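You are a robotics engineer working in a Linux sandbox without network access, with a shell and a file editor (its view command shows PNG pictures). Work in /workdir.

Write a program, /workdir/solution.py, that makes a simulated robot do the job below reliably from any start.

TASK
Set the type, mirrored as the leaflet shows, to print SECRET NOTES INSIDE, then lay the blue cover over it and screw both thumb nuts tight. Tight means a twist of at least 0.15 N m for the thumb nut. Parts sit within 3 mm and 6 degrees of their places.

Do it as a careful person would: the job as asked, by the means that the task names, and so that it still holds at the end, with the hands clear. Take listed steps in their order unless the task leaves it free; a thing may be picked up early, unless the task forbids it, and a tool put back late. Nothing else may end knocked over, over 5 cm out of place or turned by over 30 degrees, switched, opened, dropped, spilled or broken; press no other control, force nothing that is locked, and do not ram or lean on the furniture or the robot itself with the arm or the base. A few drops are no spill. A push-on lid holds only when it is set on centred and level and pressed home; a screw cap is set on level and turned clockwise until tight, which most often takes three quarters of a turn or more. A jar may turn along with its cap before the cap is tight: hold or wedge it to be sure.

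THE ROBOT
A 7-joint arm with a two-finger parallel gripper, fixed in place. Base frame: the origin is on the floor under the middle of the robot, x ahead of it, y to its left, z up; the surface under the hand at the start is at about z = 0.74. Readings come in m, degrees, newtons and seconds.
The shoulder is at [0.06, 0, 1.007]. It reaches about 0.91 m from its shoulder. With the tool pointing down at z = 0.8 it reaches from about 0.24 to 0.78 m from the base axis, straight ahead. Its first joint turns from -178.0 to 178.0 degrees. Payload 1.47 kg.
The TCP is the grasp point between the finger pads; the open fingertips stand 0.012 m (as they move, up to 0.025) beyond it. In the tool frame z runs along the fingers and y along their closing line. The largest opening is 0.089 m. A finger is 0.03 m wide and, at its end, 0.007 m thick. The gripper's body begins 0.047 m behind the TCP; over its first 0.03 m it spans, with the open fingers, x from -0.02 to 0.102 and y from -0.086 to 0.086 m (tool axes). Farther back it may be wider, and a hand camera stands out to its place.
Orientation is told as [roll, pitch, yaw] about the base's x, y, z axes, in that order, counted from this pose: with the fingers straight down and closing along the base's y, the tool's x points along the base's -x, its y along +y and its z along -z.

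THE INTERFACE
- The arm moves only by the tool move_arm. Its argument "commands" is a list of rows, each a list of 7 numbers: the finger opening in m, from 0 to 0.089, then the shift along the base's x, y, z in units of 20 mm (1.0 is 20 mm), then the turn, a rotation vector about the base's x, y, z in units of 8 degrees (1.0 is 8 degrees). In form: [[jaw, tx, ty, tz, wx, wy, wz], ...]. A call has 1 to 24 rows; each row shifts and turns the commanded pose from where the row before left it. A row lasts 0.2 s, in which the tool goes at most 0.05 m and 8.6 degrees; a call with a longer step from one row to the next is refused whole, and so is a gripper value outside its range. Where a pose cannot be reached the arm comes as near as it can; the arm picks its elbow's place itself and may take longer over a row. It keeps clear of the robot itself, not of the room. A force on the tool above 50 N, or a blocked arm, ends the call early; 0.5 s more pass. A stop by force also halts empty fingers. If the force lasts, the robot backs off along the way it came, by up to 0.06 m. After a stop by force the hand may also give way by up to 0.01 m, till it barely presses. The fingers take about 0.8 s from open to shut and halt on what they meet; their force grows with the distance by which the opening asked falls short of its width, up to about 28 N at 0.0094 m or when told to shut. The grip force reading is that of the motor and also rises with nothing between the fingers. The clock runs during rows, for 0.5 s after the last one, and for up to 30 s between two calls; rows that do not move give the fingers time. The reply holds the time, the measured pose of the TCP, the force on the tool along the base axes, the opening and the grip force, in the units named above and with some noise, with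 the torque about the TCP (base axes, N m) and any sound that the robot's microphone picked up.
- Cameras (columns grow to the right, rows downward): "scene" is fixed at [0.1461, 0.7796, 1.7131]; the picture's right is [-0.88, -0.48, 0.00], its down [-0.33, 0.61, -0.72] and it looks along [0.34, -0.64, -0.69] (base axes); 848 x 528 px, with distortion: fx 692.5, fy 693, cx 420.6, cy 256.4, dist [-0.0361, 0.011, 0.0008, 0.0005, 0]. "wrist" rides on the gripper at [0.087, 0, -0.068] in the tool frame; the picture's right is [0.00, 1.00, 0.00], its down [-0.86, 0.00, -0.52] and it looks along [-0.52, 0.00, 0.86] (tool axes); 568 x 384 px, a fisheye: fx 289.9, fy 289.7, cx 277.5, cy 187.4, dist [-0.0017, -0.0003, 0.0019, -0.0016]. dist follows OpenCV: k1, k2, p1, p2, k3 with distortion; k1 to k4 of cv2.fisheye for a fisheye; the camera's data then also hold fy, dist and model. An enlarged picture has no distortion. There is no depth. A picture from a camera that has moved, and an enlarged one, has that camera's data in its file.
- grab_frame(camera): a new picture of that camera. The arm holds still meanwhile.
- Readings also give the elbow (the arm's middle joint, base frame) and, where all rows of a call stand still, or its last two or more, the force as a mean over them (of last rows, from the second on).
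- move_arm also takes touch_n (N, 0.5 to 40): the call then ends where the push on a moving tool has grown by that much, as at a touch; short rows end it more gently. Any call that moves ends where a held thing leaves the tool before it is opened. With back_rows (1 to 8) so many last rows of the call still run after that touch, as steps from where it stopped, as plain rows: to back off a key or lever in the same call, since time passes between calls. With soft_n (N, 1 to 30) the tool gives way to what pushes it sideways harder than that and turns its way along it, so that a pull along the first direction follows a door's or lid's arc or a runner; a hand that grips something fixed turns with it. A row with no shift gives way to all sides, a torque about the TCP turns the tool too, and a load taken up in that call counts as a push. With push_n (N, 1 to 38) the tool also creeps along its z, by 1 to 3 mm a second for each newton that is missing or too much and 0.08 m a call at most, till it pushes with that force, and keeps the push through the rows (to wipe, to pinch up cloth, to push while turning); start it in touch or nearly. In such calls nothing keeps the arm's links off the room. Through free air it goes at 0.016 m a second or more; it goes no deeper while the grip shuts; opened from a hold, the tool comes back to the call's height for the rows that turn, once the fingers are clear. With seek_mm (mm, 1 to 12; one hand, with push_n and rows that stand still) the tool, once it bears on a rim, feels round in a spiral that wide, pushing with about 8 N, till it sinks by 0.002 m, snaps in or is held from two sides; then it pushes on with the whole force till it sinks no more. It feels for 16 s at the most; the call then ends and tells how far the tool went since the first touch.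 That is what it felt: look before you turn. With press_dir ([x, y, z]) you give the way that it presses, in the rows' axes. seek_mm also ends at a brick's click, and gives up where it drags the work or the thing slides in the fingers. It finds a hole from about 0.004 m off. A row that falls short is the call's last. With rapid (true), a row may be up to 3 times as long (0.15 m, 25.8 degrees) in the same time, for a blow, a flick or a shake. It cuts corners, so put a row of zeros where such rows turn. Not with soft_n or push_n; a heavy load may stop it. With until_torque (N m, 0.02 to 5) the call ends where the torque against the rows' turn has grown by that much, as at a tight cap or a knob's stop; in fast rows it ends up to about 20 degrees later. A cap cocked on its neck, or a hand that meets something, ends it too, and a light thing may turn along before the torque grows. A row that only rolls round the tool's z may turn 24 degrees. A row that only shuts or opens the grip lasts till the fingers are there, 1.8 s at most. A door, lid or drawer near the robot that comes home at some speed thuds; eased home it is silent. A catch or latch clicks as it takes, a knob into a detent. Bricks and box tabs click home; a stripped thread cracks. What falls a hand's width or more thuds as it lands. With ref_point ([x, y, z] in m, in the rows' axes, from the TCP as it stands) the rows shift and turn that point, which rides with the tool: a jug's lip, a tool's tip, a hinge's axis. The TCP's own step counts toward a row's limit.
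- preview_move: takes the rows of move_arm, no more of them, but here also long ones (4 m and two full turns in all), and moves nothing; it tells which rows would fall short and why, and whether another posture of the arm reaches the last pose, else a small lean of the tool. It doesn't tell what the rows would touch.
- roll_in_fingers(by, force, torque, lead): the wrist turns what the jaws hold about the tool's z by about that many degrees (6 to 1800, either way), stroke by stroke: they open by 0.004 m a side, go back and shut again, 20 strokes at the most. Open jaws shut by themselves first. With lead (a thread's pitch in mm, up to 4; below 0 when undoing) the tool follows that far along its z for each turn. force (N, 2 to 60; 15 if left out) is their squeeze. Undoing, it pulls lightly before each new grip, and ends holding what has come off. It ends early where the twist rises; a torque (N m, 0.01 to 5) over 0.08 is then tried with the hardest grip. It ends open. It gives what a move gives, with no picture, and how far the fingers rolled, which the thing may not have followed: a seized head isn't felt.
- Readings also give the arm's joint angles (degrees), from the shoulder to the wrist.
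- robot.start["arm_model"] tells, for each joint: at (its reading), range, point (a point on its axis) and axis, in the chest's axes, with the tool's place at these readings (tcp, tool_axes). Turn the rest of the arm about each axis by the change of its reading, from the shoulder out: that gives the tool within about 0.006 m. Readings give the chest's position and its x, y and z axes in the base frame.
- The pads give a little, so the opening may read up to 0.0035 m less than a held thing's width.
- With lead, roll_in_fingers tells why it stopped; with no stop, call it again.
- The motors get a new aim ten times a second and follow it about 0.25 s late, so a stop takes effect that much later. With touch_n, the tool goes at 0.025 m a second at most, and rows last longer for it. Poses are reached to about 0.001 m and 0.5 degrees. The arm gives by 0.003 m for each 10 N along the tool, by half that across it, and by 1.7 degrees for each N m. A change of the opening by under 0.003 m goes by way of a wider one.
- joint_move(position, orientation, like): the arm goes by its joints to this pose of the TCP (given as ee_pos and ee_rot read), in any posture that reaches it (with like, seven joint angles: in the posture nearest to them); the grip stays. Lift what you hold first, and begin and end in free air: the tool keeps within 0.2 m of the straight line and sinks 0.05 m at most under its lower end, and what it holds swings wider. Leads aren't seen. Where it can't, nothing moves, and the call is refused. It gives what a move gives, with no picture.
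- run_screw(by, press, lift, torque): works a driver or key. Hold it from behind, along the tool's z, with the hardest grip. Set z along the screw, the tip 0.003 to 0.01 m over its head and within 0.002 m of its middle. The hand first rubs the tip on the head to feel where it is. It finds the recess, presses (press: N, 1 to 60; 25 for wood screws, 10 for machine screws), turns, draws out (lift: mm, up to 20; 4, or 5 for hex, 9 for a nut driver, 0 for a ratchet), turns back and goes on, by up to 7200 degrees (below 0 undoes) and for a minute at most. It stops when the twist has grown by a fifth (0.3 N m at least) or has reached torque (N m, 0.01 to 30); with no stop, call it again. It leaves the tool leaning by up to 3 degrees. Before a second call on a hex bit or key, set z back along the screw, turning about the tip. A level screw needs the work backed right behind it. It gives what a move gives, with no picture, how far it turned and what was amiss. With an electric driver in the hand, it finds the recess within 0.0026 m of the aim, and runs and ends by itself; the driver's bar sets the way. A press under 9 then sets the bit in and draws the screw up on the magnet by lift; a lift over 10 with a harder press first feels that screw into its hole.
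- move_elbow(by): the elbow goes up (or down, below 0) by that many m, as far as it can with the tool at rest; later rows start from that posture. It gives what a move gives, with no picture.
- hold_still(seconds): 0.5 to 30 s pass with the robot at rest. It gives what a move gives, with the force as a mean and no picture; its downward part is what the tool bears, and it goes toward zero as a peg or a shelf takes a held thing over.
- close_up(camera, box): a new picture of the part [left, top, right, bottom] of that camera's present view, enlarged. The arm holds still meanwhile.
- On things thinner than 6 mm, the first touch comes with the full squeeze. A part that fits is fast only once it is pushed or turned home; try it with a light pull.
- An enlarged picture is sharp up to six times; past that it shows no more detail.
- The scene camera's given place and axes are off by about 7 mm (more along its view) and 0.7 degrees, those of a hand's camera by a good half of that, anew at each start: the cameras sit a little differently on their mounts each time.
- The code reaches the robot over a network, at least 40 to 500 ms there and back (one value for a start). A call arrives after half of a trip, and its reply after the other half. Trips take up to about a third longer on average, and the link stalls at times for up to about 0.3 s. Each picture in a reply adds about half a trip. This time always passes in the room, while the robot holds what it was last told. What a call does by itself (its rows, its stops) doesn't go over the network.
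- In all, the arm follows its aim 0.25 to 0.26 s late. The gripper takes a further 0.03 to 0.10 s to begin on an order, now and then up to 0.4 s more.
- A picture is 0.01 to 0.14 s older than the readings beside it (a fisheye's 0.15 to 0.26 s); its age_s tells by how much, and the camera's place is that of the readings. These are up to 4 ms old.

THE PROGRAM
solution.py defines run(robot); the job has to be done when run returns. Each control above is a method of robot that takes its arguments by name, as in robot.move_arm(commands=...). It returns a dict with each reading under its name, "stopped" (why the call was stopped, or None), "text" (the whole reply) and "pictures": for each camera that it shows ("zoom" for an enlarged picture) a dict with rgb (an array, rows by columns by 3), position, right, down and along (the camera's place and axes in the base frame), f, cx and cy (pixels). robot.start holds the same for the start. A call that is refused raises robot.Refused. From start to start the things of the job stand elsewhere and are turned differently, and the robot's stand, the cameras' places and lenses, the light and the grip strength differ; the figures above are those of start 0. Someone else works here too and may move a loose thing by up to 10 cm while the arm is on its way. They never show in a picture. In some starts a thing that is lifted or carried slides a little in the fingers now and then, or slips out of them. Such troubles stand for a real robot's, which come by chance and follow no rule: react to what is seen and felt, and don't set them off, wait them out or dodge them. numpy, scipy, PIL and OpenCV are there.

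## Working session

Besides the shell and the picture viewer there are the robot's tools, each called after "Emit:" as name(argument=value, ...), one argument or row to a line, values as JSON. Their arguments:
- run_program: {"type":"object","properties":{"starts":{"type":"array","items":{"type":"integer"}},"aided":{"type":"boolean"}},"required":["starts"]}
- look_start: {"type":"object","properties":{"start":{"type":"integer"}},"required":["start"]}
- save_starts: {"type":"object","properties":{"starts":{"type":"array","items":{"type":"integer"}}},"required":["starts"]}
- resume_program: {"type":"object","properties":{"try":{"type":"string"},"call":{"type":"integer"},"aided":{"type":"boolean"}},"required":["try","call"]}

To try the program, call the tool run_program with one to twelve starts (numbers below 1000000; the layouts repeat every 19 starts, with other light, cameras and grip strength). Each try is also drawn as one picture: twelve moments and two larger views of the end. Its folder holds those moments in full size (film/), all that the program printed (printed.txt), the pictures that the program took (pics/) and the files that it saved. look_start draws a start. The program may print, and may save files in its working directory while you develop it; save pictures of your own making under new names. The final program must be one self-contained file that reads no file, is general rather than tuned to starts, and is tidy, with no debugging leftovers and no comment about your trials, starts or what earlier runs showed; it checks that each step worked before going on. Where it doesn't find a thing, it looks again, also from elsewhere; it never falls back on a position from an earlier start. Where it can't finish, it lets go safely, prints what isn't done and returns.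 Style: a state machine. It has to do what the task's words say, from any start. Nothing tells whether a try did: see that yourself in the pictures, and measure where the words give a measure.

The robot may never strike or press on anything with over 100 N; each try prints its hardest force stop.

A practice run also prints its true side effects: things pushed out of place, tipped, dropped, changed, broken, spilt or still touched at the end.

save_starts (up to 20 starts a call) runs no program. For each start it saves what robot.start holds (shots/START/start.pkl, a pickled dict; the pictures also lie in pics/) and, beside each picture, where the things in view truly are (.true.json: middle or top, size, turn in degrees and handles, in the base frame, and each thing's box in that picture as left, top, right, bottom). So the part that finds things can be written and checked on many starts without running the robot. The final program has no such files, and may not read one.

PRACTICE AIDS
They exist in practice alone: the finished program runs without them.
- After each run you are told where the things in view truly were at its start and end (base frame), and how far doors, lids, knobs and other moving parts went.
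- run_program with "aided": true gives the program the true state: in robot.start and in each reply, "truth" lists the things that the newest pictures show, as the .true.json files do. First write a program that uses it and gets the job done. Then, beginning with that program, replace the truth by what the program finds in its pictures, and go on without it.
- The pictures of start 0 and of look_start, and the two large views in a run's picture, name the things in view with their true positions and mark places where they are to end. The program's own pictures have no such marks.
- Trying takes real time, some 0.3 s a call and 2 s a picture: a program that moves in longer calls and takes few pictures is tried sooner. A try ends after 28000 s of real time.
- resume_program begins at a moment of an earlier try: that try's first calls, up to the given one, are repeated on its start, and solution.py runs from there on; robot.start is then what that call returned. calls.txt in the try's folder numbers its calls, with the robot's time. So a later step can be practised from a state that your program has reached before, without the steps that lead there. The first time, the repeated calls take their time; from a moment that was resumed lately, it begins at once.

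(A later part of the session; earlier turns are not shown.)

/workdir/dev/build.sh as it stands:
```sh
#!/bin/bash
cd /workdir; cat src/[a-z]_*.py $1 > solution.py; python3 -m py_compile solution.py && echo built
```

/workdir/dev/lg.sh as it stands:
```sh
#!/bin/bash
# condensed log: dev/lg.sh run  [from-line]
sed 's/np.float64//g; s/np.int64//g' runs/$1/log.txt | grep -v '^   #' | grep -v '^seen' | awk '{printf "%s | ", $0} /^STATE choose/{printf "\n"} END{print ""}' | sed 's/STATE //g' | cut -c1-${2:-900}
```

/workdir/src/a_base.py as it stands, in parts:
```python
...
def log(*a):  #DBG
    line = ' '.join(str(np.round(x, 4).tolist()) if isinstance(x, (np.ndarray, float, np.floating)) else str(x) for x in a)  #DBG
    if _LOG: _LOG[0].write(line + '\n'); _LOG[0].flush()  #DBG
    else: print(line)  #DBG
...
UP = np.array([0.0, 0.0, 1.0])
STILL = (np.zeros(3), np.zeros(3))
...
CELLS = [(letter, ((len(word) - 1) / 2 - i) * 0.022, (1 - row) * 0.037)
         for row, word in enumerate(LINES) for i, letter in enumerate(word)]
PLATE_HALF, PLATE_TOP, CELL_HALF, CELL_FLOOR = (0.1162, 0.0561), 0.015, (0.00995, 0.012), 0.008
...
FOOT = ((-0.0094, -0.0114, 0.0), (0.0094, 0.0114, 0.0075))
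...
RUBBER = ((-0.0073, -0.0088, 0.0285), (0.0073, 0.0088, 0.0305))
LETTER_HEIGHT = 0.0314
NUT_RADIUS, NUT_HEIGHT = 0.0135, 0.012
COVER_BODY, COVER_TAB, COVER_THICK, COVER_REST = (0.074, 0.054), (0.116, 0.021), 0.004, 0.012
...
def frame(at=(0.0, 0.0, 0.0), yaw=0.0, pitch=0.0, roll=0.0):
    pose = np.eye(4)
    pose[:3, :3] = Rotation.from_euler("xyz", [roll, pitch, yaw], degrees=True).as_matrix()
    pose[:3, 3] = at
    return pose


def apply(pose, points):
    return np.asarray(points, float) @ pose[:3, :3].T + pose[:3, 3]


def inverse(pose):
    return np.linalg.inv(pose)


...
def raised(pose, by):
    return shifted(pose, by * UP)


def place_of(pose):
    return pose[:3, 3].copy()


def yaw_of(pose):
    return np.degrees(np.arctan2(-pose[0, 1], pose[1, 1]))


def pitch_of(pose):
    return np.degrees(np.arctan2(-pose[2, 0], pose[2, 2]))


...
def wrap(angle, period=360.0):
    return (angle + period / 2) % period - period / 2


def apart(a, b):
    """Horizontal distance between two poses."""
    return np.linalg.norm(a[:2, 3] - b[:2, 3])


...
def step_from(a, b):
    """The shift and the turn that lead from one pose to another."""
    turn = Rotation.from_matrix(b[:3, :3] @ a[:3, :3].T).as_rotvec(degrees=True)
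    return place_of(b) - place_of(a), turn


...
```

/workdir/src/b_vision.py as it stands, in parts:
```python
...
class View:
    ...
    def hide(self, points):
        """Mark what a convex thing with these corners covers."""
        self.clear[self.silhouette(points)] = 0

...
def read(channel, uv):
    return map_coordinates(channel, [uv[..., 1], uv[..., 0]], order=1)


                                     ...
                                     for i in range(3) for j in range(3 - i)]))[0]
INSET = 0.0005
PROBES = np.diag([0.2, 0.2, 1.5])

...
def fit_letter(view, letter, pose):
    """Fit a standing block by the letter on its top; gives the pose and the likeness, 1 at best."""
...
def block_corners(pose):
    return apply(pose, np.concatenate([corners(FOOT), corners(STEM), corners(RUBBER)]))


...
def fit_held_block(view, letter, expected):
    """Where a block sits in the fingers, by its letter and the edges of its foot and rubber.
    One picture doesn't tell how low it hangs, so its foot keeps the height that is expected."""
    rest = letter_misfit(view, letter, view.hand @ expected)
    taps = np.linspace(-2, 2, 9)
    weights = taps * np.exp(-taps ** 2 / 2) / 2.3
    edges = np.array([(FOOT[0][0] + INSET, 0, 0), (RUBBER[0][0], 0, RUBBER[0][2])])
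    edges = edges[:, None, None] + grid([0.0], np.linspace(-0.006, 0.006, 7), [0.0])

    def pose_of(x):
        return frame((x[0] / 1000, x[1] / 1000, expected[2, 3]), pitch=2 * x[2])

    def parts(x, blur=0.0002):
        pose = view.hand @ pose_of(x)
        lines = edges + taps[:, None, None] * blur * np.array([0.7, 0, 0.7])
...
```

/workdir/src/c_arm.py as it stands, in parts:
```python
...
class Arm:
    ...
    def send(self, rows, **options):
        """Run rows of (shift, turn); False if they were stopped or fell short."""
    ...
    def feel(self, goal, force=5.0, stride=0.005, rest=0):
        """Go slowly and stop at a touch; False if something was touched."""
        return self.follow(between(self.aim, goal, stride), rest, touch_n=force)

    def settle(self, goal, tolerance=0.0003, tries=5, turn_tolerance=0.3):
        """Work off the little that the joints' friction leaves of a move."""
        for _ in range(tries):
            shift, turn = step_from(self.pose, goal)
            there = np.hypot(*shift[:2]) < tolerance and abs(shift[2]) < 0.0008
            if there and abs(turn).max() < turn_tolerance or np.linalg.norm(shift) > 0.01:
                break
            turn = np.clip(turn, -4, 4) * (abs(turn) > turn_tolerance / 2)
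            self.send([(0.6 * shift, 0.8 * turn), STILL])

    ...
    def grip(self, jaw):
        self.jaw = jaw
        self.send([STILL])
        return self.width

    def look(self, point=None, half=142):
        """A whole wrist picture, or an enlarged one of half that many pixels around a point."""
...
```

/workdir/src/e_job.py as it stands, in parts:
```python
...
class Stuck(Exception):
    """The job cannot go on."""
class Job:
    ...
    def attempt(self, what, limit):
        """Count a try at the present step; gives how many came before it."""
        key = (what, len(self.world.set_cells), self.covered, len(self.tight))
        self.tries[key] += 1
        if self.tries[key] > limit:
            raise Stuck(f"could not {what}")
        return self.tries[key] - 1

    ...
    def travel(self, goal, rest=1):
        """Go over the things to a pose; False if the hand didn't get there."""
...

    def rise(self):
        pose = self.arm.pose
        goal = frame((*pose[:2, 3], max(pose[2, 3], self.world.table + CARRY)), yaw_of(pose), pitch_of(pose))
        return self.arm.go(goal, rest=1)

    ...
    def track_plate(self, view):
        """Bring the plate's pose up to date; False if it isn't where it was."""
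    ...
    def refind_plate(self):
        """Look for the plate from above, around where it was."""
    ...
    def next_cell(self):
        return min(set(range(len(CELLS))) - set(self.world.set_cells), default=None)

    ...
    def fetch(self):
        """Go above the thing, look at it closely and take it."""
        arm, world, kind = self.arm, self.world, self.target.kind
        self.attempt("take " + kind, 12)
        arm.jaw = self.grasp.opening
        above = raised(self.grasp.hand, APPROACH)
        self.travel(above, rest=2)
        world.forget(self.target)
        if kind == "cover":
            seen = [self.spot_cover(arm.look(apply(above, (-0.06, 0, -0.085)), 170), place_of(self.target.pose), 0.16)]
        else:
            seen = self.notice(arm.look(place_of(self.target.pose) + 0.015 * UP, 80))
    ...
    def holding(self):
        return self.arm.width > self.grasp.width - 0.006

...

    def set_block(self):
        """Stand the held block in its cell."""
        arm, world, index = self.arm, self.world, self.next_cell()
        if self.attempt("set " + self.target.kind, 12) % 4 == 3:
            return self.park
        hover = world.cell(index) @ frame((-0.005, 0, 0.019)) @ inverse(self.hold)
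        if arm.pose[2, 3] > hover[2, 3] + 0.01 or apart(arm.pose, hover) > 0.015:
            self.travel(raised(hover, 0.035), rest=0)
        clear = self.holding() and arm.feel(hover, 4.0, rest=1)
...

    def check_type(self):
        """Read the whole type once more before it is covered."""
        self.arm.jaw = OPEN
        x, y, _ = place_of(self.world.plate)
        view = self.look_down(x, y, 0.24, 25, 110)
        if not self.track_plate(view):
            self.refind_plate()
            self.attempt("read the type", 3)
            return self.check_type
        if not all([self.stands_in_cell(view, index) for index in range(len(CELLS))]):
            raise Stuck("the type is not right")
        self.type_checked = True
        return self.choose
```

View /workdir/dev/m.png

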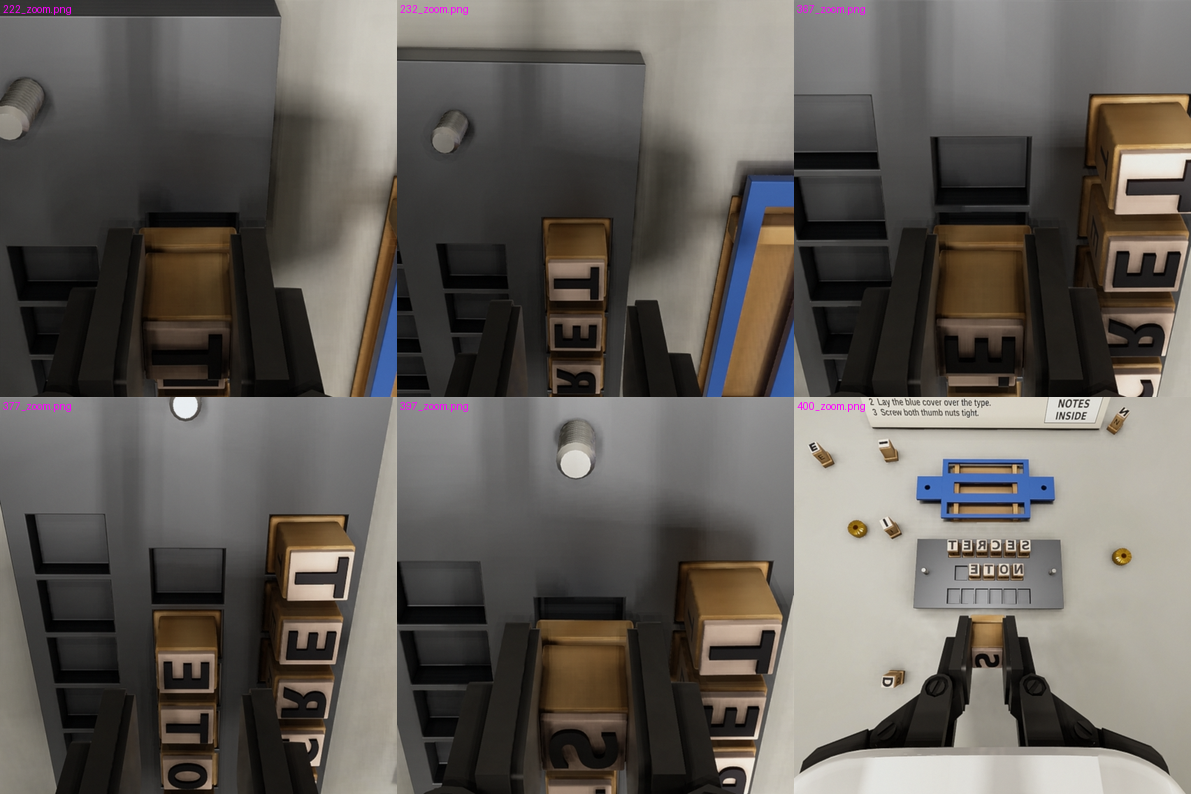

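```bash
cd /workdir && python3 - <<'EOF'
import re
p='src/e_job.py'; s=open(p).read()
a=s.index("    def set_block(self):"); b=s.index("    def check_type(self):")
s=s[:a]+'''    def bring(self, hand):
        """Carry the held thing to a pose just above the plate; False if it didn't get there."""
        arm = self.arm
        if arm.pose[2, 3] > hand[2, 3] + 0.015 or apart(arm.pose, hand) > 0.015:
            if not self.travel(raised(hand, 0.03), rest=0):
                return False
        return (self.holding() and arm.feel(hand, 4.0, rest=2) and self.holding()
                and np.linalg.norm(step_from(arm.pose, hand)[1]) < 3)

    def back_off(self, state):
        """Go up and find the plate anew before another try, unless the thing has been lost."""
        if self.holding():
            self.rise()
        if self.holding():
            self.refind_plate()
        return state if self.holding() else self.dropped

    def set_block(self):
        """Stand the held block in its cell."""
        arm, world, index = self.arm, self.world, self.next_cell()
        if self.attempt("set " + self.target.kind, 16) % 4 == 3:
            return self.park
        if not self.bring(world.cell(index) @ frame((-0.005, 0, 0.019)) @ inverse(self.hold)):
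            return self.back_off(self.set_block)
        view = arm.look(apply(arm.pose @ self.hold, (-0.03, 0, 0)), 135)
        hold = fit_held_block(view, self.target.kind, self.hold)
        if hold is None or abs(pitch_of(hold)) > 20:
            return self.park
        self.hold = hold
        view.hide(block_corners(view.hand @ hold))
        if not self.track_plate(view):
            return self.back_off(self.set_block)
        if not self.insert(world.cell(index) @ inverse(hold)):
            return self.set_block if self.holding() else self.dropped
        arm.grip(self.grasp.width + 0.006)
        self.hold = None
        self.rise()
        return self.check_block

    def insert(self, seated):
        """Lower the block to the floor of its cell, feeling for the cell if it meets the rim."""
        arm, depth = self.arm, PLATE_TOP - CELL_FLOOR
        ready = raised(seated, depth + 0.0015)
        if arm.feel(ready, 4.0):
            arm.settle(ready)
            log("aim error", (place_of(arm.pose) - place_of(ready)) * 1000)  #DBG
            arm.lower(depth + 0.0055, 3.0)
        first = arm.pose[2, 3] - seated[2, 3]
        log("insert", (place_of(arm.pose) - place_of(seated)) * 1000)  #DBG
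        if self.holding() and 0.0025 < first < depth + 0.0025:
            arm.seek(3.0)
            log("seek", (place_of(arm.pose) - place_of(seated)) * 1000)  #DBG
        last = arm.pose[2, 3] - seated[2, 3]
        if self.holding() and last < max(0.0025, first - 0.005):
            return True
        self.hold = raised(self.hold, depth - np.clip(last, depth - 0.002, depth + 0.008))
        arm.send([(0.006 * UP, np.zeros(3))] * 2)
        return False

    def stands_in_cell(self, view, index):
        """The pose of the block in that cell, or None if it doesn't stand there."""
        cell = self.world.cell(index)
        pose, likeness = fit_letter(view, CELLS[index][0], cell)
        log("in cell", index, CELLS[index][0], apply(inverse(cell), place_of(pose))[:2] * 1000, wrap(yaw_of(pose) - yaw_of(cell)), likeness)  #DBG
        good = likeness > 0.85 and apart(pose, cell) < 0.0025 and abs(wrap(yaw_of(pose) - yaw_of(cell))) < 5
        return pose if good else None

    def check_block(self):
        """See that the block stands in its cell."""
        index = self.next_cell()
        view = self.arm.look(apply(self.world.cell(index), (-0.02, 0, 0.01)), 110)
        self.world.set_cells.append(index)
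        self.track_plate(view)
        if self.stands_in_cell(view, index) is not None:
            return self.choose
        self.world.set_cells.remove(index)
        raise Stuck("a block does not stand in its cell")

'''+s[b:]
s=s.replace("if not all([self.stands_in_cell(view, index) for index in range(len(CELLS))]):","if any([self.stands_in_cell(view, index) is None for index in range(len(CELLS))]):")
s=s.replace('''    def rise(self):
        pose = self.arm.pose
''','''    def rise(self):
        pose = self.arm.aim
''')
s=s.replace('self.attempt("take " + kind, 12)','self.attempt("take " + kind, 24)')
open(p,'w').write(s)
p='src/c_arm.py'; s=open(p).read()
s=s.replace('''    def settle(self''','''    def lower(self, by, force, stride=0.0025):
        """Go straight down and stop at a touch; False if something was touched."""
        count = int(by / stride) + 1
        return self.send([(-by / count * UP, np.zeros(3))] * count, touch_n=force)

    def seek(self, width, force=8.0):
        """Bear down and feel round, that many mm wide, until the held thing sinks."""
        self.send([STILL] * 3, push_n=force, seek_mm=width, press_dir=[0.0, 0.0, -1.0])

    def settle(self''')
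open(p,'w').write(s)
p='src/b_vision.py'; s=open(p).read()
s=s.replace("INSET = 0.0005\n","").replace("(FOOT[0][0] + INSET, 0, 0)","(FOOT[0][0] + FOOT_BEVEL, 0, 0)")
open(p,'w').write(s)
p='src/a_base.py'; s=open(p).read()
s=s.replace("LETTER_HEIGHT = 0.0314\n","LETTER_HEIGHT, FOOT_BEVEL = 0.0314, 0.0005\n")
open(p,'w').write(s)
EOF
dev/build.sh
```

```text
built
```

Emit:
run_program(
  starts=[0,1,2,3,4,5],
)

```text
start 0: the program ran to its end; ended at 845 s after 413 calls; force stops 0; side effects: none; picture: runs/015_start0/film.png
truly, at the start (base frame, m): type block middle [0.598, -0.277, 0.756], turned 78.0 degrees; type block middle [0.784, -0.298, 0.756], turned -27.0 degrees; type block middle [0.314, 0.116, 0.756], turned 59.0 degrees; type block middle [0.737, -0.199, 0.756], turned 88.0 degrees; type block middle [0.561, -0.201, 0.756], turned -162.0 degrees; type block middle [0.53, 0.168, 0.756], turned -27.0 degrees; type block middle [0.59, -0.415, 0.756], turned 105.0 degrees; type block middle [0.634, -0.183, 0.756], turned 121.0 degrees; type block middle [0.651, 0.155, 0.756], turned -9.0 degrees; type block middle [0.681, 0.26, 0.756], turned -79.0 degrees; type block middle [0.517, -0.286, 0.756], turned -123.0 degrees; type block middle [0.596, 0.161, 0.756], turned 16.0 degrees; type block middle [0.631, -0.325, 0.756], turned 61.0 degrees; type block middle [0.596, 0.338, 0.756], turned -25.0 degrees; type block middle [0.418, -0.056, 0.756], turned -143.0 degrees; type block middle [0.479, 0.176, 0.756], turned -101.0 degrees
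truly, at the end (base frame, m): type block middle [0.6, -0.079, 0.764], turned -90.0 degrees; type block middle [0.563, -0.002, 0.764], turned -90.0 degrees; type block middle [0.6, -0.035, 0.764], turned -90.0 degrees; type block middle [0.6, -0.013, 0.764], turned -91.0 degrees; type block middle [0.6, -0.057, 0.764], turned -90.0 degrees; type block middle [0.6, 0.031, 0.764], turned -90.0 degrees; type block middle [0.526, -0.057, 0.764], turned -90.0 degrees; type block middle [0.563, -0.024, 0.764], turned -90.0 degrees; type block middle [0.6, 0.009, 0.764], turned -90.0 degrees; type block middle [0.563, 0.02, 0.764], turned -89.0 degrees; type block middle [0.526, -0.013, 0.764], turned 90.0 degrees; type block middle [0.526, -0.035, 0.764], turned -90.0 degrees; type block middle [0.526, -0.079, 0.764], turned 90.0 degrees; type block middle [0.526, 0.009, 0.764], turned -90.0 degrees; type block middle [0.526, 0.031, 0.764], turned -90.0 degrees; slotted cover middle [0.719, -0.02, 0.754], turned -96.0 degrees
Stopped: a block does not stand in its cell

start 1: the program ran to its end; ended at 250 s after 135 calls; force stops 0; side effects: none; picture: runs/015_start1/film.png
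truly, at the start (base frame, m): type block middle [0.404, 0.146, 0.756], turned 100.0 degrees; type block middle [0.438, -0.154, 0.756], turned -156.0 degrees; type block middle [0.759, 0.241, 0.756], turned 105.0 degrees; type block middle [0.548, -0.144, 0.756], turned -85.0 degrees; type block middle [0.594, -0.118, 0.756], turned -54.0 degrees; type block middle [0.543, 0.409, 0.756], turned -39.0 degrees; type block middle [0.377, -0.135, 0.756], turned -151.0 degrees; type block middle [0.655, -0.111, 0.756], turned -17.0 degrees; type block middle [0.496, 0.365, 0.756], turned -31.0 degrees; type block middle [0.768, 0.296, 0.756], turned -72.0 degrees; type block middle [0.766, -0.167, 0.756], turned 56.0 degrees; type block middle [0.402, -0.072, 0.756], turned -94.0 degrees; type block middle [0.741, -0.089, 0.756], turned 2.0 degrees; type block middle [0.433, 0.251, 0.756], turned -111.0 degrees; type block middle [0.65, 0.432, 0.756], turned -128.0 degrees; type block middle [0.429, 0.194, 0.756], turned 41.0 degrees
truly, at the end (base frame, m): type block middle [0.603, 0.023, 0.764], turned -90.0 degrees; type block middle [0.438, -0.154, 0.756], turned -156.0 degrees; type block middle [0.604, 0.067, 0.764], turned -90.0 degrees; type block middle [0.603, 0.089, 0.764], turned -90.0 degrees; type block middle [0.603, 0.045, 0.764], turned -90.0 degrees; type block middle [0.543, 0.409, 0.756], turned -39.0 degrees; type block middle [0.377, -0.135, 0.756], turned -151.0 degrees; type block middle [0.655, -0.111, 0.756], turned -17.0 degrees; type block middle [0.496, 0.365, 0.756], turned -31.0 degrees; type block middle [0.768, 0.296, 0.756], turned -72.0 degrees; type block middle [0.402, -0.072, 0.756], turned -94.0 degrees; type block middle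 [0.741, -0.089, 0.756], turned 2.0 degrees; type block middle [0.433, 0.251, 0.756], turned -111.0 degrees; type block middle [0.65, 0.432, 0.756], turned -128.0 degrees; type block middle [0.429, 0.194, 0.756], turned 41.0 degrees; type block middle [0.452, -0.095, 0.756], turned -152.0 degrees
Stopped: a block does not stand in its cell

start 2: the program ran to its end; ended at 166 s after 76 calls; force stops 0; side effects: none; picture: runs/015_start2/film.png
truly, at the start (base frame, m): type block middle [0.435, -0.256, 0.756], turned -33.0 degrees; type block middle [0.745, 0.042, 0.756], turned 71.0 degrees; type block middle [0.362, 0.422, 0.756], turned -45.0 degrees; type block middle [0.383, 0.039, 0.756], turned 155.0 degrees; type block middle [0.744, -0.01, 0.756], turned -126.0 degrees; type block middle [0.51, 0.283, 0.756], turned -49.0 degrees; type block middle [0.718, -0.11, 0.756], turned -131.0 degrees; type block middle [0.689, -0.21, 0.756], turned 9.0 degrees; type block middle [0.405, 0.181, 0.756], turned 130.0 degrees; type block middle [0.382, 0.278, 0.756], turned 163.0 degrees; type block middle [0.548, -0.091, 0.756], turned 88.0 degrees; type block middle [0.591, 0.236, 0.756], turned -61.0 degrees; type block middle [0.353, 0.088, 0.756], turned 165.0 degrees; type block middle [0.631, 0.439, 0.756], turned -58.0 degrees; type block middle [0.733, 0.25, 0.756], turned -171.0 degrees; type block middle [0.356, 0.215, 0.756], turned -3.0 degrees
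truly, at the end (base frame, m): type block middle [0.435, -0.256, 0.756], turned -33.0 degrees; type block middle [0.745, 0.042, 0.756], turned 71.0 degrees; type block middle [0.362, 0.422, 0.756], turned -45.0 degrees; type block middle [0.383, 0.039, 0.756], turned 155.0 degrees; type block middle [0.744, -0.01, 0.756], turned -126.0 degrees; type block middle [0.51, 0.283, 0.756], turned -49.0 degrees; type block middle [0.718, -0.11, 0.756], turned -131.0 degrees; type block middle [0.689, -0.21, 0.756], turned 9.0 degrees; type block middle [0.405, 0.181, 0.756], turned 130.0 degrees; type block middle [0.382, 0.278, 0.756], turned 163.0 degrees; type block middle [0.549, 0.02, 0.765], turned -92.0 degrees; type block middle [0.591, 0.236, 0.756], turned -61.0 degrees; type block middle [0.353, 0.088, 0.756], turned 165.0 degrees; type block middle [0.631, 0.439, 0.756], turned -58.0 degrees; type block middle [0.733, 0.25, 0.756], turned -171.0 degrees; type block middle [0.356, 0.215, 0.756], turned -3.0 degrees
Stopped: a block does not stand in its cell

start 3: the program ran to its end; ended at 748 s after 424 calls; force stops 0; side effects: wj cover is still touched; picture: runs/015_start3/film.png
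truly, at the start (base frame, m): type block middle [0.53, 0.241, 0.756], turned -5.0 degrees; type block middle [0.71, -0.163, 0.756], turned 35.0 degrees; type block middle [0.485, 0.348, 0.756], turned -139.0 degrees; type block middle [0.441, -0.095, 0.756], turned 77.0 degrees; type block middle [0.532, -0.136, 0.756], turned -67.0 degrees; type block middle [0.621, 0.231, 0.756], turned 129.0 degrees; type block middle [0.397, 0.047, 0.756], turned -88.0 degrees; type block middle [0.539, -0.199, 0.756], turned 49.0 degrees; type block middle [0.682, 0.313, 0.756], turned -89.0 degrees; type block middle [0.716, -0.064, 0.756], turned -36.0 degrees; type block middle [0.606, -0.209, 0.756], turned -15.0 degrees; type block middle [0.484, 0.259, 0.756], turned -21.0 degrees; type block middle [0.383, 0.092, 0.756], turned 85.0 degrees; type block middle [0.392, 0.185, 0.756], turned 151.0 degrees; type block middle [0.734, 0.271, 0.756], turned 139.0 degrees; type block middle [0.594, 0.419, 0.756], turned -147.0 degrees
truly, at the end (base frame, m): type block middle [0.554, 0.021, 0.764], turned -90.0 degrees; type block middle [0.516, 0.098, 0.764], turned -90.0 degrees; type block middle [0.554, 0.065, 0.764], turned -90.0 degrees; type block middle [0.554, 0.087, 0.764], turned -90.0 degrees; type block middle [0.554, 0.043, 0.764], turned -90.0 degrees; type block middle [0.554, 0.131, 0.764], turned -90.0 degrees; type block middle [0.517, 0.032, 0.764], turned 90.0 degrees; type block middle [0.517, 0.054, 0.764], turned -90.0 degrees; type block middle [0.517, 0.076, 0.764], turned -90.0 degrees; type block middle [0.554, 0.109, 0.764], turned -90.0 degrees; type block middle [0.479, 0.065, 0.764], turned -90.0 degrees; type block middle [0.479, 0.021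, 0.764], turned 90.0 degrees; type block middle [0.479, 0.043, 0.764], turned -90.0 degrees; type block middle [0.516, 0.12, 0.764], turned -90.0 degrees; type block middle [0.479, 0.087, 0.764], turned -91.0 degrees; type block middle [0.479, 0.109, 0.764], turned -90.0 degrees
Stopped: todo

start 4: the program ran to its end; ended at 805 s after 419 calls; force stops 0; side effects: wj cover is still touched; picture: runs/015_start4/film.png
truly, at the start (base frame, m): type block middle [0.521, 0.106, 0.756], turned -166.0 degrees; type block middle [0.355, -0.271, 0.756], turned 32.0 degrees; type block middle [0.366, 0.202, 0.756], turned 131.0 degrees; type block middle [0.428, -0.407, 0.756], turned -26.0 degrees; type block middle [0.505, -0.26, 0.756], turned 60.0 degrees; type block middle [0.428, 0.026, 0.756], turned 44.0 degrees; type block middle [0.737, -0.304, 0.756], turned -5.0 degrees; type block middle [0.606, -0.236, 0.756], turned -10.0 degrees; type block middle [0.634, 0.114, 0.756], turned 157.0 degrees; type block middle [0.488, 0.284, 0.756], turned -65.0 degrees; type block middle [0.575, -0.429, 0.756], turned -63.0 degrees; type block middle [0.417, -0.102, 0.756], turned 17.0 degrees; type block middle [0.651, -0.33, 0.756], turned 132.0 degrees; type block middle [0.419, -0.047, 0.756], turned 115.0 degrees; type block middle [0.528, 0.222, 0.756], turned -84.0 degrees; type block middle [0.646, 0.214, 0.756], turned -17.0 degrees
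truly, at the end (base frame, m): type block middle [0.518, -0.028, 0.764], turned -90.0 degrees; type block middle [0.518, -0.05, 0.764], turned -89.0 degrees; type block middle [0.555, -0.082, 0.764], turned -90.0 degrees; type block middle [0.555, -0.06, 0.764], turned -89.0 degrees; type block middle [0.555, -0.104, 0.764], turned -89.0 degrees; type block middle [0.555, -0.016, 0.764], turned -89.0 degrees; type block middle [0.482, -0.104, 0.764], turned 91.0 degrees; type block middle [0.518, -0.093, 0.764], turned 91.0 degrees; type block middle [0.518, -0.072, 0.764], turned -90.0 degrees; type block middle [0.48, -0.017, 0.764], turned -90.0 degrees; type block middle [0.481, -0.083, 0.764], turned -90.0 degrees; type block middle [0.481, -0.127, 0.764], turned -89.0 degrees; type block middle [0.519, -0.116, 0.764], turned -90.0 degrees; type block middle [0.555, -0.126, 0.764], turned -89.0 degrees; type block middle [0.481, -0.061, 0.764], turned 90.0 degrees; type block middle [0.481, -0.039, 0.764], turned -90.0 degrees
Stopped: todo

start 5: the program ran to its end; ended at 802 s after 407 calls; force stops 0; side effects: wj cover is still touched; picture: runs/015_start5/film.png
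truly, at the start (base frame, m): type block middle [0.553, -0.228, 0.756], turned -62.0 degrees; type block middle [0.542, -0.317, 0.756], turned 148.0 degrees; type block middle [0.662, 0.287, 0.756], turned 176.0 degrees; type block middle [0.474, -0.19, 0.756], turned -160.0 degrees; type block middle [0.49, -0.356, 0.756], turned -19.0 degrees; type block middle [0.418, -0.052, 0.756], turned -164.0 degrees; type block middle [0.64, -0.305, 0.756], turned 48.0 degrees; type block middle [0.317, -0.012, 0.756], turned -153.0 degrees; type block middle [0.424, 0.171, 0.756], turned 121.0 degrees; type block middle [0.574, 0.152, 0.756], turned 117.0 degrees; type block middle [0.324, -0.111, 0.756], turned -81.0 degrees; type block middle [0.74, -0.177, 0.756], turned 98.0 degrees; type block middle [0.318, -0.184, 0.756], turned -177.0 degrees; type block middle [0.417, 0.018, 0.756], turned -57.0 degrees; type block middle [0.492, 0.197, 0.756], turned -13.0 degrees; type block middle [0.683, 0.212, 0.756], turned 42.0 degrees
truly, at the end (base frame, m): type block middle [0.517, 0.023, 0.764], turned -90.0 degrees; type block middle [0.554, 0.012, 0.764], turned -90.0 degrees; type block middle [0.554, -0.032, 0.764], turned -90.0 degrees; type block middle [0.554, -0.01, 0.764], turned -90.0 degrees; type block middle [0.48, 0.034, 0.764], turned -91.0 degrees; type block middle [0.554, 0.034, 0.764], turned -90.0 degrees; type block middle [0.479, -0.054, 0.764], turned -90.0 degrees; type block middle [0.517, -0.043, 0.764], turned 90.0 degrees; type block middle [0.517, -0.021, 0.764], turned -90.0 degrees; type block middle [0.554, -0.054, 0.764], turned -90.0 degrees; type block middle [0.479, -0.032, 0.764], turned -90.0 degrees; type block middle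 [0.479, -0.01, 0.764], turned -90.0 degrees; type block middle [0.516, -0.065, 0.764], turned 90.0 degrees; type block middle [0.554, -0.076, 0.764], turned -90.0 degrees; type block middle [0.48, -0.076, 0.764], turned 90.0 degrees; type block middle [0.48, 0.012, 0.764], turned -90.0 degrees
Stopped: todo
```

```bash
cd /workdir; for s in 0 1 2; do dev/lg.sh 015_start$s 1500 | tail -2; echo; done; for s in 0 1 2 3 4 5; do echo "$s: $(grep -c '^insert' runs/015_start$s/log.txt) inserts $(grep -c '^seek' runs/015_start$s/log.txt) seeks $(grep -c DROPPED runs/015_start$s/log.txt) drops $(grep -c 'STATE park' runs/015_start$s/log.txt) parks $(grep -c 'STATE look_around' runs/015_start$s/log.txt) looks $(grep -c 'STATE survey' runs/015_start$s/log.txt) surveys"; done
```

```text
fetch 1179 ('E', [0.7403, 0.3048, 0.7403], 161) | grasp [0.7405, 0.3036, 0.7792] 160.9577 15.0 False | park 1195 ('E', [0.74, 0.3038, 0.7403], 161) | choose 1214 ('E', [0.69, 0.21, 0.7403], -162) | 
fetch 1214 ('E', [0.69, 0.21, 0.7403], -162) | grasp [0.6938, 0.2115, 0.7783] -161.242 -0.0 True | set_block 1229 ('E', [0.69, 0.2103, 0.7403], -161) | held [-0.97, 0.3, 0.77] [0.763, 0.164, 0.101] | plate [564.2759, -21.6577] -90.2385 share 0.7879 33 33 | aim error [0.1874, 1.4432, 0.3533] | insert [-0.3126, 1.3432, 6.2533] | seek [-1.4126, -1.8568, -0.0467] | check_block 1288 ('E', [0.69, 0.2103, 0.7403], -161) | plate [563.333, -21.829] -89.7066 share 0.4571 16 35 | in cell 16 E [2.4446, -1.2007] 0.8574 0.9441 | 

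fetch 308 ('C', [0.615, 0.255, 0.7401], -155) | grasp [0.6198, 0.2555, 0.7781] -155.3246 -0.0 True | set_block 321 ('C', [0.6162, 0.2539, 0.7401], -155) | held [-0.55, 0.18, 0.38] [0.835, 0.178, 0.117] | plate [569.5203, 80.3959] -90.0277 share 0.9048 102 105 | aim error [-0.0787, 0.2595, 0.2859] | insert [0.2213, 0.3595, 6.5859] | seek [0.3213, 1.0595, -0.0141] | check_block 348 ('C', [0.6162, 0.2539, 0.7401], -155) | plate [569.6703, 79.6881] -89.9081 share 0.7614 83 88 | in cell 2 C [-0.4984, 0.4204] 0.7332 0.951 | choose 350 ('C', [0.6162, 0.2539, 0.7401], -155) | 
fetch 350 ('R', [0.5481, -0.1431, 0.7401], -85) | grasp [0.5479, -0.139, 0.7781] -84.9197 -0.0 True | set_block 361 ('R', [0.5483, -0.143, 0.7401], -85) | held [-0.97, -0.05, 0.57] [0.757, 0.164, 0.096] | plate [569.5009, 80.1168] -90.1781 share 0.7475 95 99 | aim error [0.0291, 0.0936, -0.1617] | insert [0.4291, 1.2936, 6.8383] | seek [-4.5709, -0.8064, 0.2383] | check_block 404 ('R', [0.5483, -0.143, 0.7401], -85) | plate [568.6846, 78.3813] -89.9426 share 0.6164 50 73 | in cell 3 R [-0.4152, -2.6771] 0.2156 0.9503 | 

locate 0 None | leaflet fit [0.7944, 0.0857, 0.74] -90.1195 1.0 | leaflet [0.7944, 0.0857, 0.74] -90.1195 [1.0408999919891357, 1.0092999935150146, 0.9466999769210815] | plate found [0.522, 0.084, 0.74] -90.0 0.6488000154495239 | calibrate 27 None | calibration [1.8, -1.23, -6.8, 5.73, -8.43, 2.27, 4.39, -1.2, 0.09, 0.14] [0.87, 0.99, 0.96, 0.61, 0.84, 1.0, 0.99] [(211), (227), (206), (160), (196), (211), (240)] [0.5208, 0.0796, 0.7401] -89.8645 | leaflet fit [0.7946, 0.0772, 0.7401] -89.7557 0.7403 | survey 90 None | cover [0.6632, 0.0793, 0.7508] -89.7755 0.5343 score 0.7990999817848206 0.9392 | missing {} | choose 181 None | 
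fetch 181 ('S', [0.5487, -0.0913, 0.7401], 88) | grasp [0.5482, -0.095, 0.7781] 88.527 -0.0 True | set_block 196 ('S', [0.5483, -0.091, 0.7401], 89) | held [-1.38, 0.23, 0.72] [0.898, 0.177, 0.109] | plate [520.4612, 79.3328] -89.8663 share 0.9029 100 103 | aim error [0.7568, 0.2487, 0.0803] | insert [-0.4432, 0.8487, 6.4803] | seek [-7.4432, -3.1513, -0.0197] | check_block 266 ('S', [0.5483, -0.091, 0.7401], 89) | plate [522.2944, 76.0842] -91.6303 share 0.4526 44 95 | in cell 0 S [0.0169, 1.7898] -0.2575 0.0 | 

0: 17 inserts 15 seeks 0 drops 2 parks 0 looks 1 surveys
1: 4 inserts 3 seeks 0 drops 1 parks 1 looks 1 surveys
2: 1 inserts 1 seeks 0 drops 0 parks 0 looks 1 surveys
3: 19 inserts 13 seeks 0 drops 3 parks 3 looks 1 surveys
4: 18 inserts 16 seeks 1 drops 1 parks 1 looks 1 surveys
5: 19 inserts 16 seeks 1 drops 0 parks 3 looks 1 surveys
```

```bash
cd /workdir && cat > dev/ins.sh <<'EOF'
#!/bin/bash
grep -E '^(held|aim error|insert|seek|in cell|plate \[|STATE choose)' runs/$1/log.txt | sed 's/np.float64//g;s/np.int64//g' | python3 -c "
import sys,re
cur=[]
for l in sys.stdin:
    if l.startswith('STATE'):
        if cur: print(' | '.join(cur))
        cur=[]; continue
    l=re.sub(r'-?\d+\.\d+',lambda m:'%.2f'%float(m.group()) if abs(float(m.group()))>20 or l.startswith('in cell') else '%.1f'%float(m.group()),l.strip())
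    if l.startswith('held'): l=l.split(']')[0]+']'
    if l.startswith('plate'): l=l.split('share')[0]
    cur.append(l.replace(',','').replace('aim error','aim').replace('plate','P').replace('insert','ins').replace('in cell','C'))
print(' | '.join(cur))
" | cut -c1-${2:-260}
EOF
chmod +x dev/ins.sh; dev/ins.sh 015_start3 | head -19; echo; dev/ins.sh 015_start5 | head -18;  grep -A14 '^held' runs/015_start2/log.txt | cut -c1-420
```

```text
held [-1.2 -0.2 1.3] | P [519.86 80.40] -90.13  | aim [-0.3 -0.0 0.2] | ins [0.3 1.0 6.9] | seek [-0.5 0.8 -0.0] | P [520.12 80.24] -90.17  | C 0 S [-0.39 -0.26] 0.71 0.94
held [-0.8 -0.2 1.1] | P [519.79 80.60] -90.12  | aim [-0.1 0.0 0.5] | ins [0.4 0.5 0.1] | P [520.32 80.26] -90.13  | C 1 E [-0.29 0.28] 0.18 0.94
held [-0.6 -0.4 0.5] | P [519.73 80.37] -90.15  | aim [0.6 -0.2 0.3] | ins [0.6 0.5 7.4] | seek [-0.2 1.1 0.2] | P [520.33 80.05] -90.16  | C 2 C [-0.38 0.20] 0.60 0.95
held [-5.0 -0.5 -1.3] | P [519.71 80.17] -90.23  | ins [-0.6 3.5 11.5] | held [3.0 -0.2 2.1] | P [519.49 80.05] -90.23  | aim [-0.2 0.1 0.2] | ins [0.6 0.4 6.5] | seek [0.2 0.5 -0.4] | P [519.60 80.31] -90.20  | C 3 R [-0.20 0.17] -0.18 0.95
held [-1.0 -0.2 0.9] | P [519.66 80.36] -90.19  | aim [-0.2 0.3 -0.3] | ins [0.1 1.1 -0.2] | P [519.83 80.01] -90.37  | C 4 E [-0.57 0.08] 0.35 0.93
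held [-1.0 -0.1 0.8] | P [519.40 79.86] -90.27  | aim [-0.2 -0.2 0.8] | ins [-0.3 -0.3 8.1] | seek [0.2 1.3 0.1] | P [520.05 80.03] -90.30  | C 5 T [-0.58 0.19] 0.30 0.94
held [-1.3 -0.2 2.1] | P [519.89 80.07] -90.11  | aim [0.8 0.2 -0.3] | ins [0.3 0.7 0.0] | P [519.81 80.29] -90.09  | C 6 N [-0.28 0.11] -0.32 0.93
held [-0.8 -0.3 1.4] | P [519.83 80.29] -90.12  | aim [-0.2 0.1 -0.2] | ins [0.0 0.5 6.5] | seek [-4.0 -1.3 -0.2] | P [517.08 78.61] -90.40  | C 7 O [-0.26 -0.10] 1.43 0.95
held [-1.1 -0.2 1.1] | P [517.13 78.61] -90.45  | aim [0.2 0.1 0.2] | ins [-0.4 1.0 0.1] | P [517.43 78.65] -90.45  | C 8 T [-0.46 -0.33] 0.12 0.93
held [-0.7 -0.2 0.8] | P [516.96 78.53] -90.47  | ins [0.7 -2.1 7.8] | seek [-0.2 0.8 -0.2] | P [517.52 78.16] -90.37  | C 9 E [-0.57 0.01] 0.56 0.94
held [-0.8 -0.1 0.7] | P [517.15 77.99] -90.46  | aim [-0.4 -0.6 0.0] | ins [-0.1 -0.7 7.9] | seek [-0.3 1.8 0.0] | P [517.12 78.08] -90.48  | C 10 S [-1.36 -0.46] 0.92 0.93
held [-0.7 1.0 0.5] | P [517.14 78.13] -90.46  | aim [0.1 0.3 -0.0] | ins [0.7 1.2 6.3] | seek [0.8 -1.2 -0.1] | P [516.57 76.48] -90.02  | C 11 I [-0.93 -0.14] 0.04 0.93
held [-2.3 -0.1 1.0] | P [516.52 76.20] -89.93  | ins [-0.7 -0.8 7.8] | seek [-0.4 1.0 0.2] | P [516.62 75.96] -90.05  | C 12 N [-0.27 -0.33] 0.52 0.93
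held [-0.9 -0.2 1.0] | P [516.50 76.13] -90.02  | aim [0.5 0.1 -0.4] | ins [0.4 0.5 7.1] | seek [-0.6 1.0 0.1] | P [516.44 76.46] -90.05  | C 13 S [-0.58 -0.44] 0.67 0.94
held [-2.4 1.5 -1.2] | P [516.39 76.03] -90.04  | ins [0.3 1.7 10.1] | held [2.3 -0.3 0.9] | P [516.40 76.04] -90.00  | aim [-0.1 0.5 0.5] | ins [0.4 -0.2 6.6] | seek [-0.2 0.2 -0.5] | P [516.44 76.08] -90.01  | C 14 I [-0.44 -0.05] 0.29 0.94
held [-2.3 -0.2 0.0] | P [516.39 76.05] -90.02  | ins [0.8 -0.9 9.1] | seek [-1.0 2.2 1.3] | P [516.47 76.21] -89.98  | C 15 D [-0.25 -0.37] -0.47 0.96
held [-0.9 -0.2 1.1] | P [516.67 75.53] -89.90  | aim [0.2 -0.1 -0.1] | ins [0.3 0.0 8.2] | seek [-0.3 2.1 -0.0] | P [516.14 75.78] -90.06  | C 16 E [-0.99 0.03] 0.19 0.93
P [516.34 75.78] -90.08  | C 0 S [-1.14 0.10] 0.15 0.97 | C 1 E [-1.03 0.16] 0.03 0.98 | C 2 C [-0.97 0.15] -0.25 0.97 | C 3 R [-0.65 0.24] -0.02 0.98 | C 4 E [-0.58 0.25] 0.14 0.99 | C 5 T [-0.46 0.24] 0.05 0.98 | C 6 N [-0.94 0.30] -0.04 0.97 | C 7 O [-0.59 


held [-1.0 0.1 0.5] | P [519.80 -20.33] -90.04  | aim [0.2 0.1 0.6] | ins [0.7 0.2 7.0] | seek [-0.4 0.8 -0.2] | P [519.52 -20.74] -90.02  | C 0 S [-0.54 -0.18] 1.04 0.95
held [-0.8 0.1 1.2] | P [519.37 -20.40] -90.10  | aim [0.3 0.3 0.0] | ins [0.1 0.2 7.1] | seek [0.0 0.9 0.1] | P [519.43 -20.25] -90.06  | C 1 E [-0.67 -0.16] -0.18 0.93
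held [-0.1 -0.1 0.2] | P [519.50 -20.33] -90.11  | aim [0.8 -0.4 -0.0] | ins [0.8 0.2 7.2] | seek [-0.3 0.9 0.1] | P [519.43 -20.36] -90.12  | C 2 C [-0.79 -0.17] 0.28 0.95
held [-0.8 -0.0 0.8] | P [519.46 -20.49] -90.18  | aim [-0.1 -0.1 0.7] | ins [0.1 1.0 6.5] | seek [-4.1 0.0 0.1] | P [516.35 -21.00] -90.29  | C 3 R [-0.39 -0.13] -0.19 0.96
held [-0.5 0.0 0.1] | P [516.22 -21.17] -90.34  | aim [0.1 0.2 0.2] | ins [0.2 1.1 6.6] | seek [0.3 1.1 -0.1] | P [516.40 -21.09] -90.37  | C 4 E [-0.68 0.13] 0.25 0.93
held [-0.9 0.1 0.1] | P [516.08 -21.47] -90.38  | aim [0.1 0.2 -0.4] | ins [0.5 0.9 6.9] | seek [-0.0 1.5 -0.0] | P [516.22 -21.15] -90.43  | C 5 T [-0.96 -0.18] 0.19 0.94
held [-0.8 0.1 0.5] | P [516.39 -20.94] -90.27  | aim [-0.2 0.3 0.3] | ins [-0.3 0.9 -0.1] | P [516.36 -21.02] -90.27  | C 6 N [-0.35 -0.30] -0.10 0.95
held [-0.8 -0.0 0.8] | P [516.38 -21.24] -90.31  | ins [1.2 0.2 7.9] | seek [0.1 1.2 0.2] | P [516.52 -21.06] -90.27  | C 7 O [-0.48 0.26] 2.06 0.95
held [-0.4 0.1 0.3] | P [516.44 -21.18] -90.29  | aim [0.2 0.1 0.1] | ins [0.3 -0.1 6.6] | seek [0.7 1.1 -0.5] | P [516.55 -21.27] -90.32  | C 8 T [-1.06 0.23] 0.10 0.93
held [-0.6 0.1 0.7] | P [516.50 -21.90] -90.31  | aim [0.1 -0.3 -0.8] | ins [0.0 -0.4 7.6] | seek [-0.7 2.1 -0.1] | P [516.43 -20.96] -90.30  | C 9 E [-1.08 -0.30] 0.20 0.94
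held [-1.2 0.0 0.2] | P [516.33 -21.41] -90.34  | aim [0.2 -0.0 0.0] | ins [0.2 0.1 8.0] | seek [-0.5 1.3 0.0] | P [516.32 -21.16] -90.33  | C 10 S [-0.85 -0.30] 0.75 0.93
held [-2.5 -0.2 -0.2] | P [516.61 -20.98] -90.24  | ins [0.6 0.8 9.6] | held [1.7 -0.3 1.7] | P [516.32 -21.19] -90.24  | aim [-0.3 -0.4 0.0] | ins [0.2 0.2 5.7] | seek [0.3 0.1 -1.1] | P [516.43 -21.18] -90.24  | C 11 I [-0.58 0.18] 0.07 0.92
held [-1.3 -0.1 0.6] | P [516.56 -21.20] -90.22  | aim [-0.2 0.0 -0.7] | ins [-0.1 0.4 7.3] | seek [-0.7 1.0 0.2] | P [516.79 -21.31] -90.20  | C 12 N [-0.31 -0.40] -0.08 0.94
held [-0.6 -0.0 -0.0] | P [516.58 -21.11] -90.23  | aim [-0.5 0.5 0.2] | ins [-0.5 -0.4 8.1] | seek [-0.7 0.9 0.2] | P [516.65 -21.21] -90.22  | C 13 S [-0.52 -0.37] 0.33 0.94
held [-1.0 0.2 -0.0] | P [516.42 -21.16] -90.26  | aim [0.3 0.1 -0.5] | ins [0.6 0.5 7.1] | seek [-0.2 1.6 0.1] | P [516.44 -21.14] -90.24  | C 14 I [-0.98 -0.40] 0.24 0.91
held [-0.8 0.1 0.4] | P [516.60 -21.38] -90.30  | aim [-0.3 0.1 0.0] | ins [0.8 0.6 7.1] | seek [-0.6 1.3 0.2] | P [516.54 -22.32] -90.26  | C 15 D [-1.79 -0.36] -0.47 0.96
held [-3.1 0.1 -1.9] | P [516.83 -21.12] -90.18  | ins [1.7 1.4 11.7] | held [3.2 0.1 1.0] | P [516.62 -21.47] -90.23  | aim [0.2 -0.0 0.3] | ins [-0.0 -0.2 5.4] | seek [0.1 0.1 -1.3] | P [516.59 -21.99] -90.11  | C 16 E [-1.22 0.08] -0.47 0.93
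P [516.60 -21.99] -90.16  | C 0 S [-0.86 -0.04] 0.37 0.98 | C 1 E [-0.63 0.00] -0.01 0.99 | C 2 C [-0.59 -0.00] -0.32 0.98 | C 3 R [-0.09 -0.33] 0.03 0.99 | C 4 E [-0.11 -0.10] 0.06 0.98 | C 5 T [0.00 -0.40] 0.14 0.98 | C 6 N [-0.45 -0.27] -0.03 0.98 | C 7 O [
held [-1.38, 0.23, 0.72] [0.898, 0.177, 0.109]
plate [520.4612, 79.3328] -89.8663 share 0.9029 100 103
   #66 t 139.6 [0.5586, 0.0282, 0.7938] [-0.1, -0.7, -89.5] e [1.3, 0.1, -0.7] F [-0.2, 0.6, -0.1] Tz -0.04 w 0.0195 q [-22, 23, 26, 121, -17, 40, -75]
   #67 t 140.6 [0.5568, 0.0261, 0.794] [-0.1, -0.7, -90.0] e [0.2, -1.9, -1.0] F [-0.2, 0.3, 0.9] Tz 0.0 w 0.0195 q [-22, 22, 26, 122, -17, 39, -75]
   #68 t 141.7 [0.557, 0.0286, 0.794] [-0.1, -0.7, -90.0] e [0.1, -0.5, -1.3] F [-0.2, 0.9, -0.7] Tz 0.01 w 0.0195 q [-22, 23, 26, 122, -17, 39, -74]
   #69 t 142.8 [0.5577, 0.0283, 0.7943] [-0.1, -0.7, -90.0] e [0.6, -0.5, -1.3] F [0.2, -0.1, -0.1] Tz -0.02 w 0.0195 q [-22, 23, 26, 121, -17, 40, -75]
   #70 t 143.8 [0.5583, 0.0271, 0.7958] [-0.1, -0.7, -90.0] e [1.4, -1.6, 0.1] F [0.3, -0.4, -0.3] Tz -0.02 w 0.0195 q [-22, 22, 26, 121, -17, 40, -75]
   #71 t 145.0 [0.5581, 0.0283, 0.7946] [-0.1, -0.7, -90.0] e [1.8, -0.9, -0.3] F [0.3, 0.7, 0.9] Tz 0.01 w 0.0195 q [-22, 23, 26, 121, -17, 40, -75]
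aim error [0.7568, 0.2487, 0.0803]
   #72 t 146.2 [0.5569, 0.0289, 0.7925] [0.1, -0.7, -90.0] e [0.0, 0.0, 0.0] F [2.9, 0.4, -0.7] Tz -0.01 w 0.0195 q [-22, 23, 26, 122, -17, 39, -74] stopped in row 3: the force on the tool changed by as much as was asked; the commanded pose now lies on the row's line, as far along as the tool got
insert [-0.4432, 0.8487, 6.4803]
   #73 t 162.5 [0.5499, 0.0249, 0.786] [1.2, -0.7, -91.6] e [0.0, 0.0, 0.0] F [7.0, 4.3, 8.7] Tz 0.0 w 0.0187 q [-22, 22, 25, 125, -17, 36, -73] the tool went since the first touch: [-0.0073, -0.0042, -0.0001]
seek [-7.4432, -3.1513, -0.0197]
   #74 t 164.1 [0.5498, 0.0249, 0.786] [1.2, -0.7, -91.6] e [-0.1, 0.0, 0.0] F [-0.2, 0.0, -1.1] Tz 0.01 w 0.0249 q [-22, 22, 25, 125, -17, 36, -73]
   #75 t 165.3 [0.542, 0.0216, 0.8286] [-1.1, -1.1, -91.6] e [-7.9, -3.3, -6.5] F [0.1, -0.3, -0.9] Tz 0.01 w 0.0249 q [-24, 16, 28, 123, -12, 44, -77]
```

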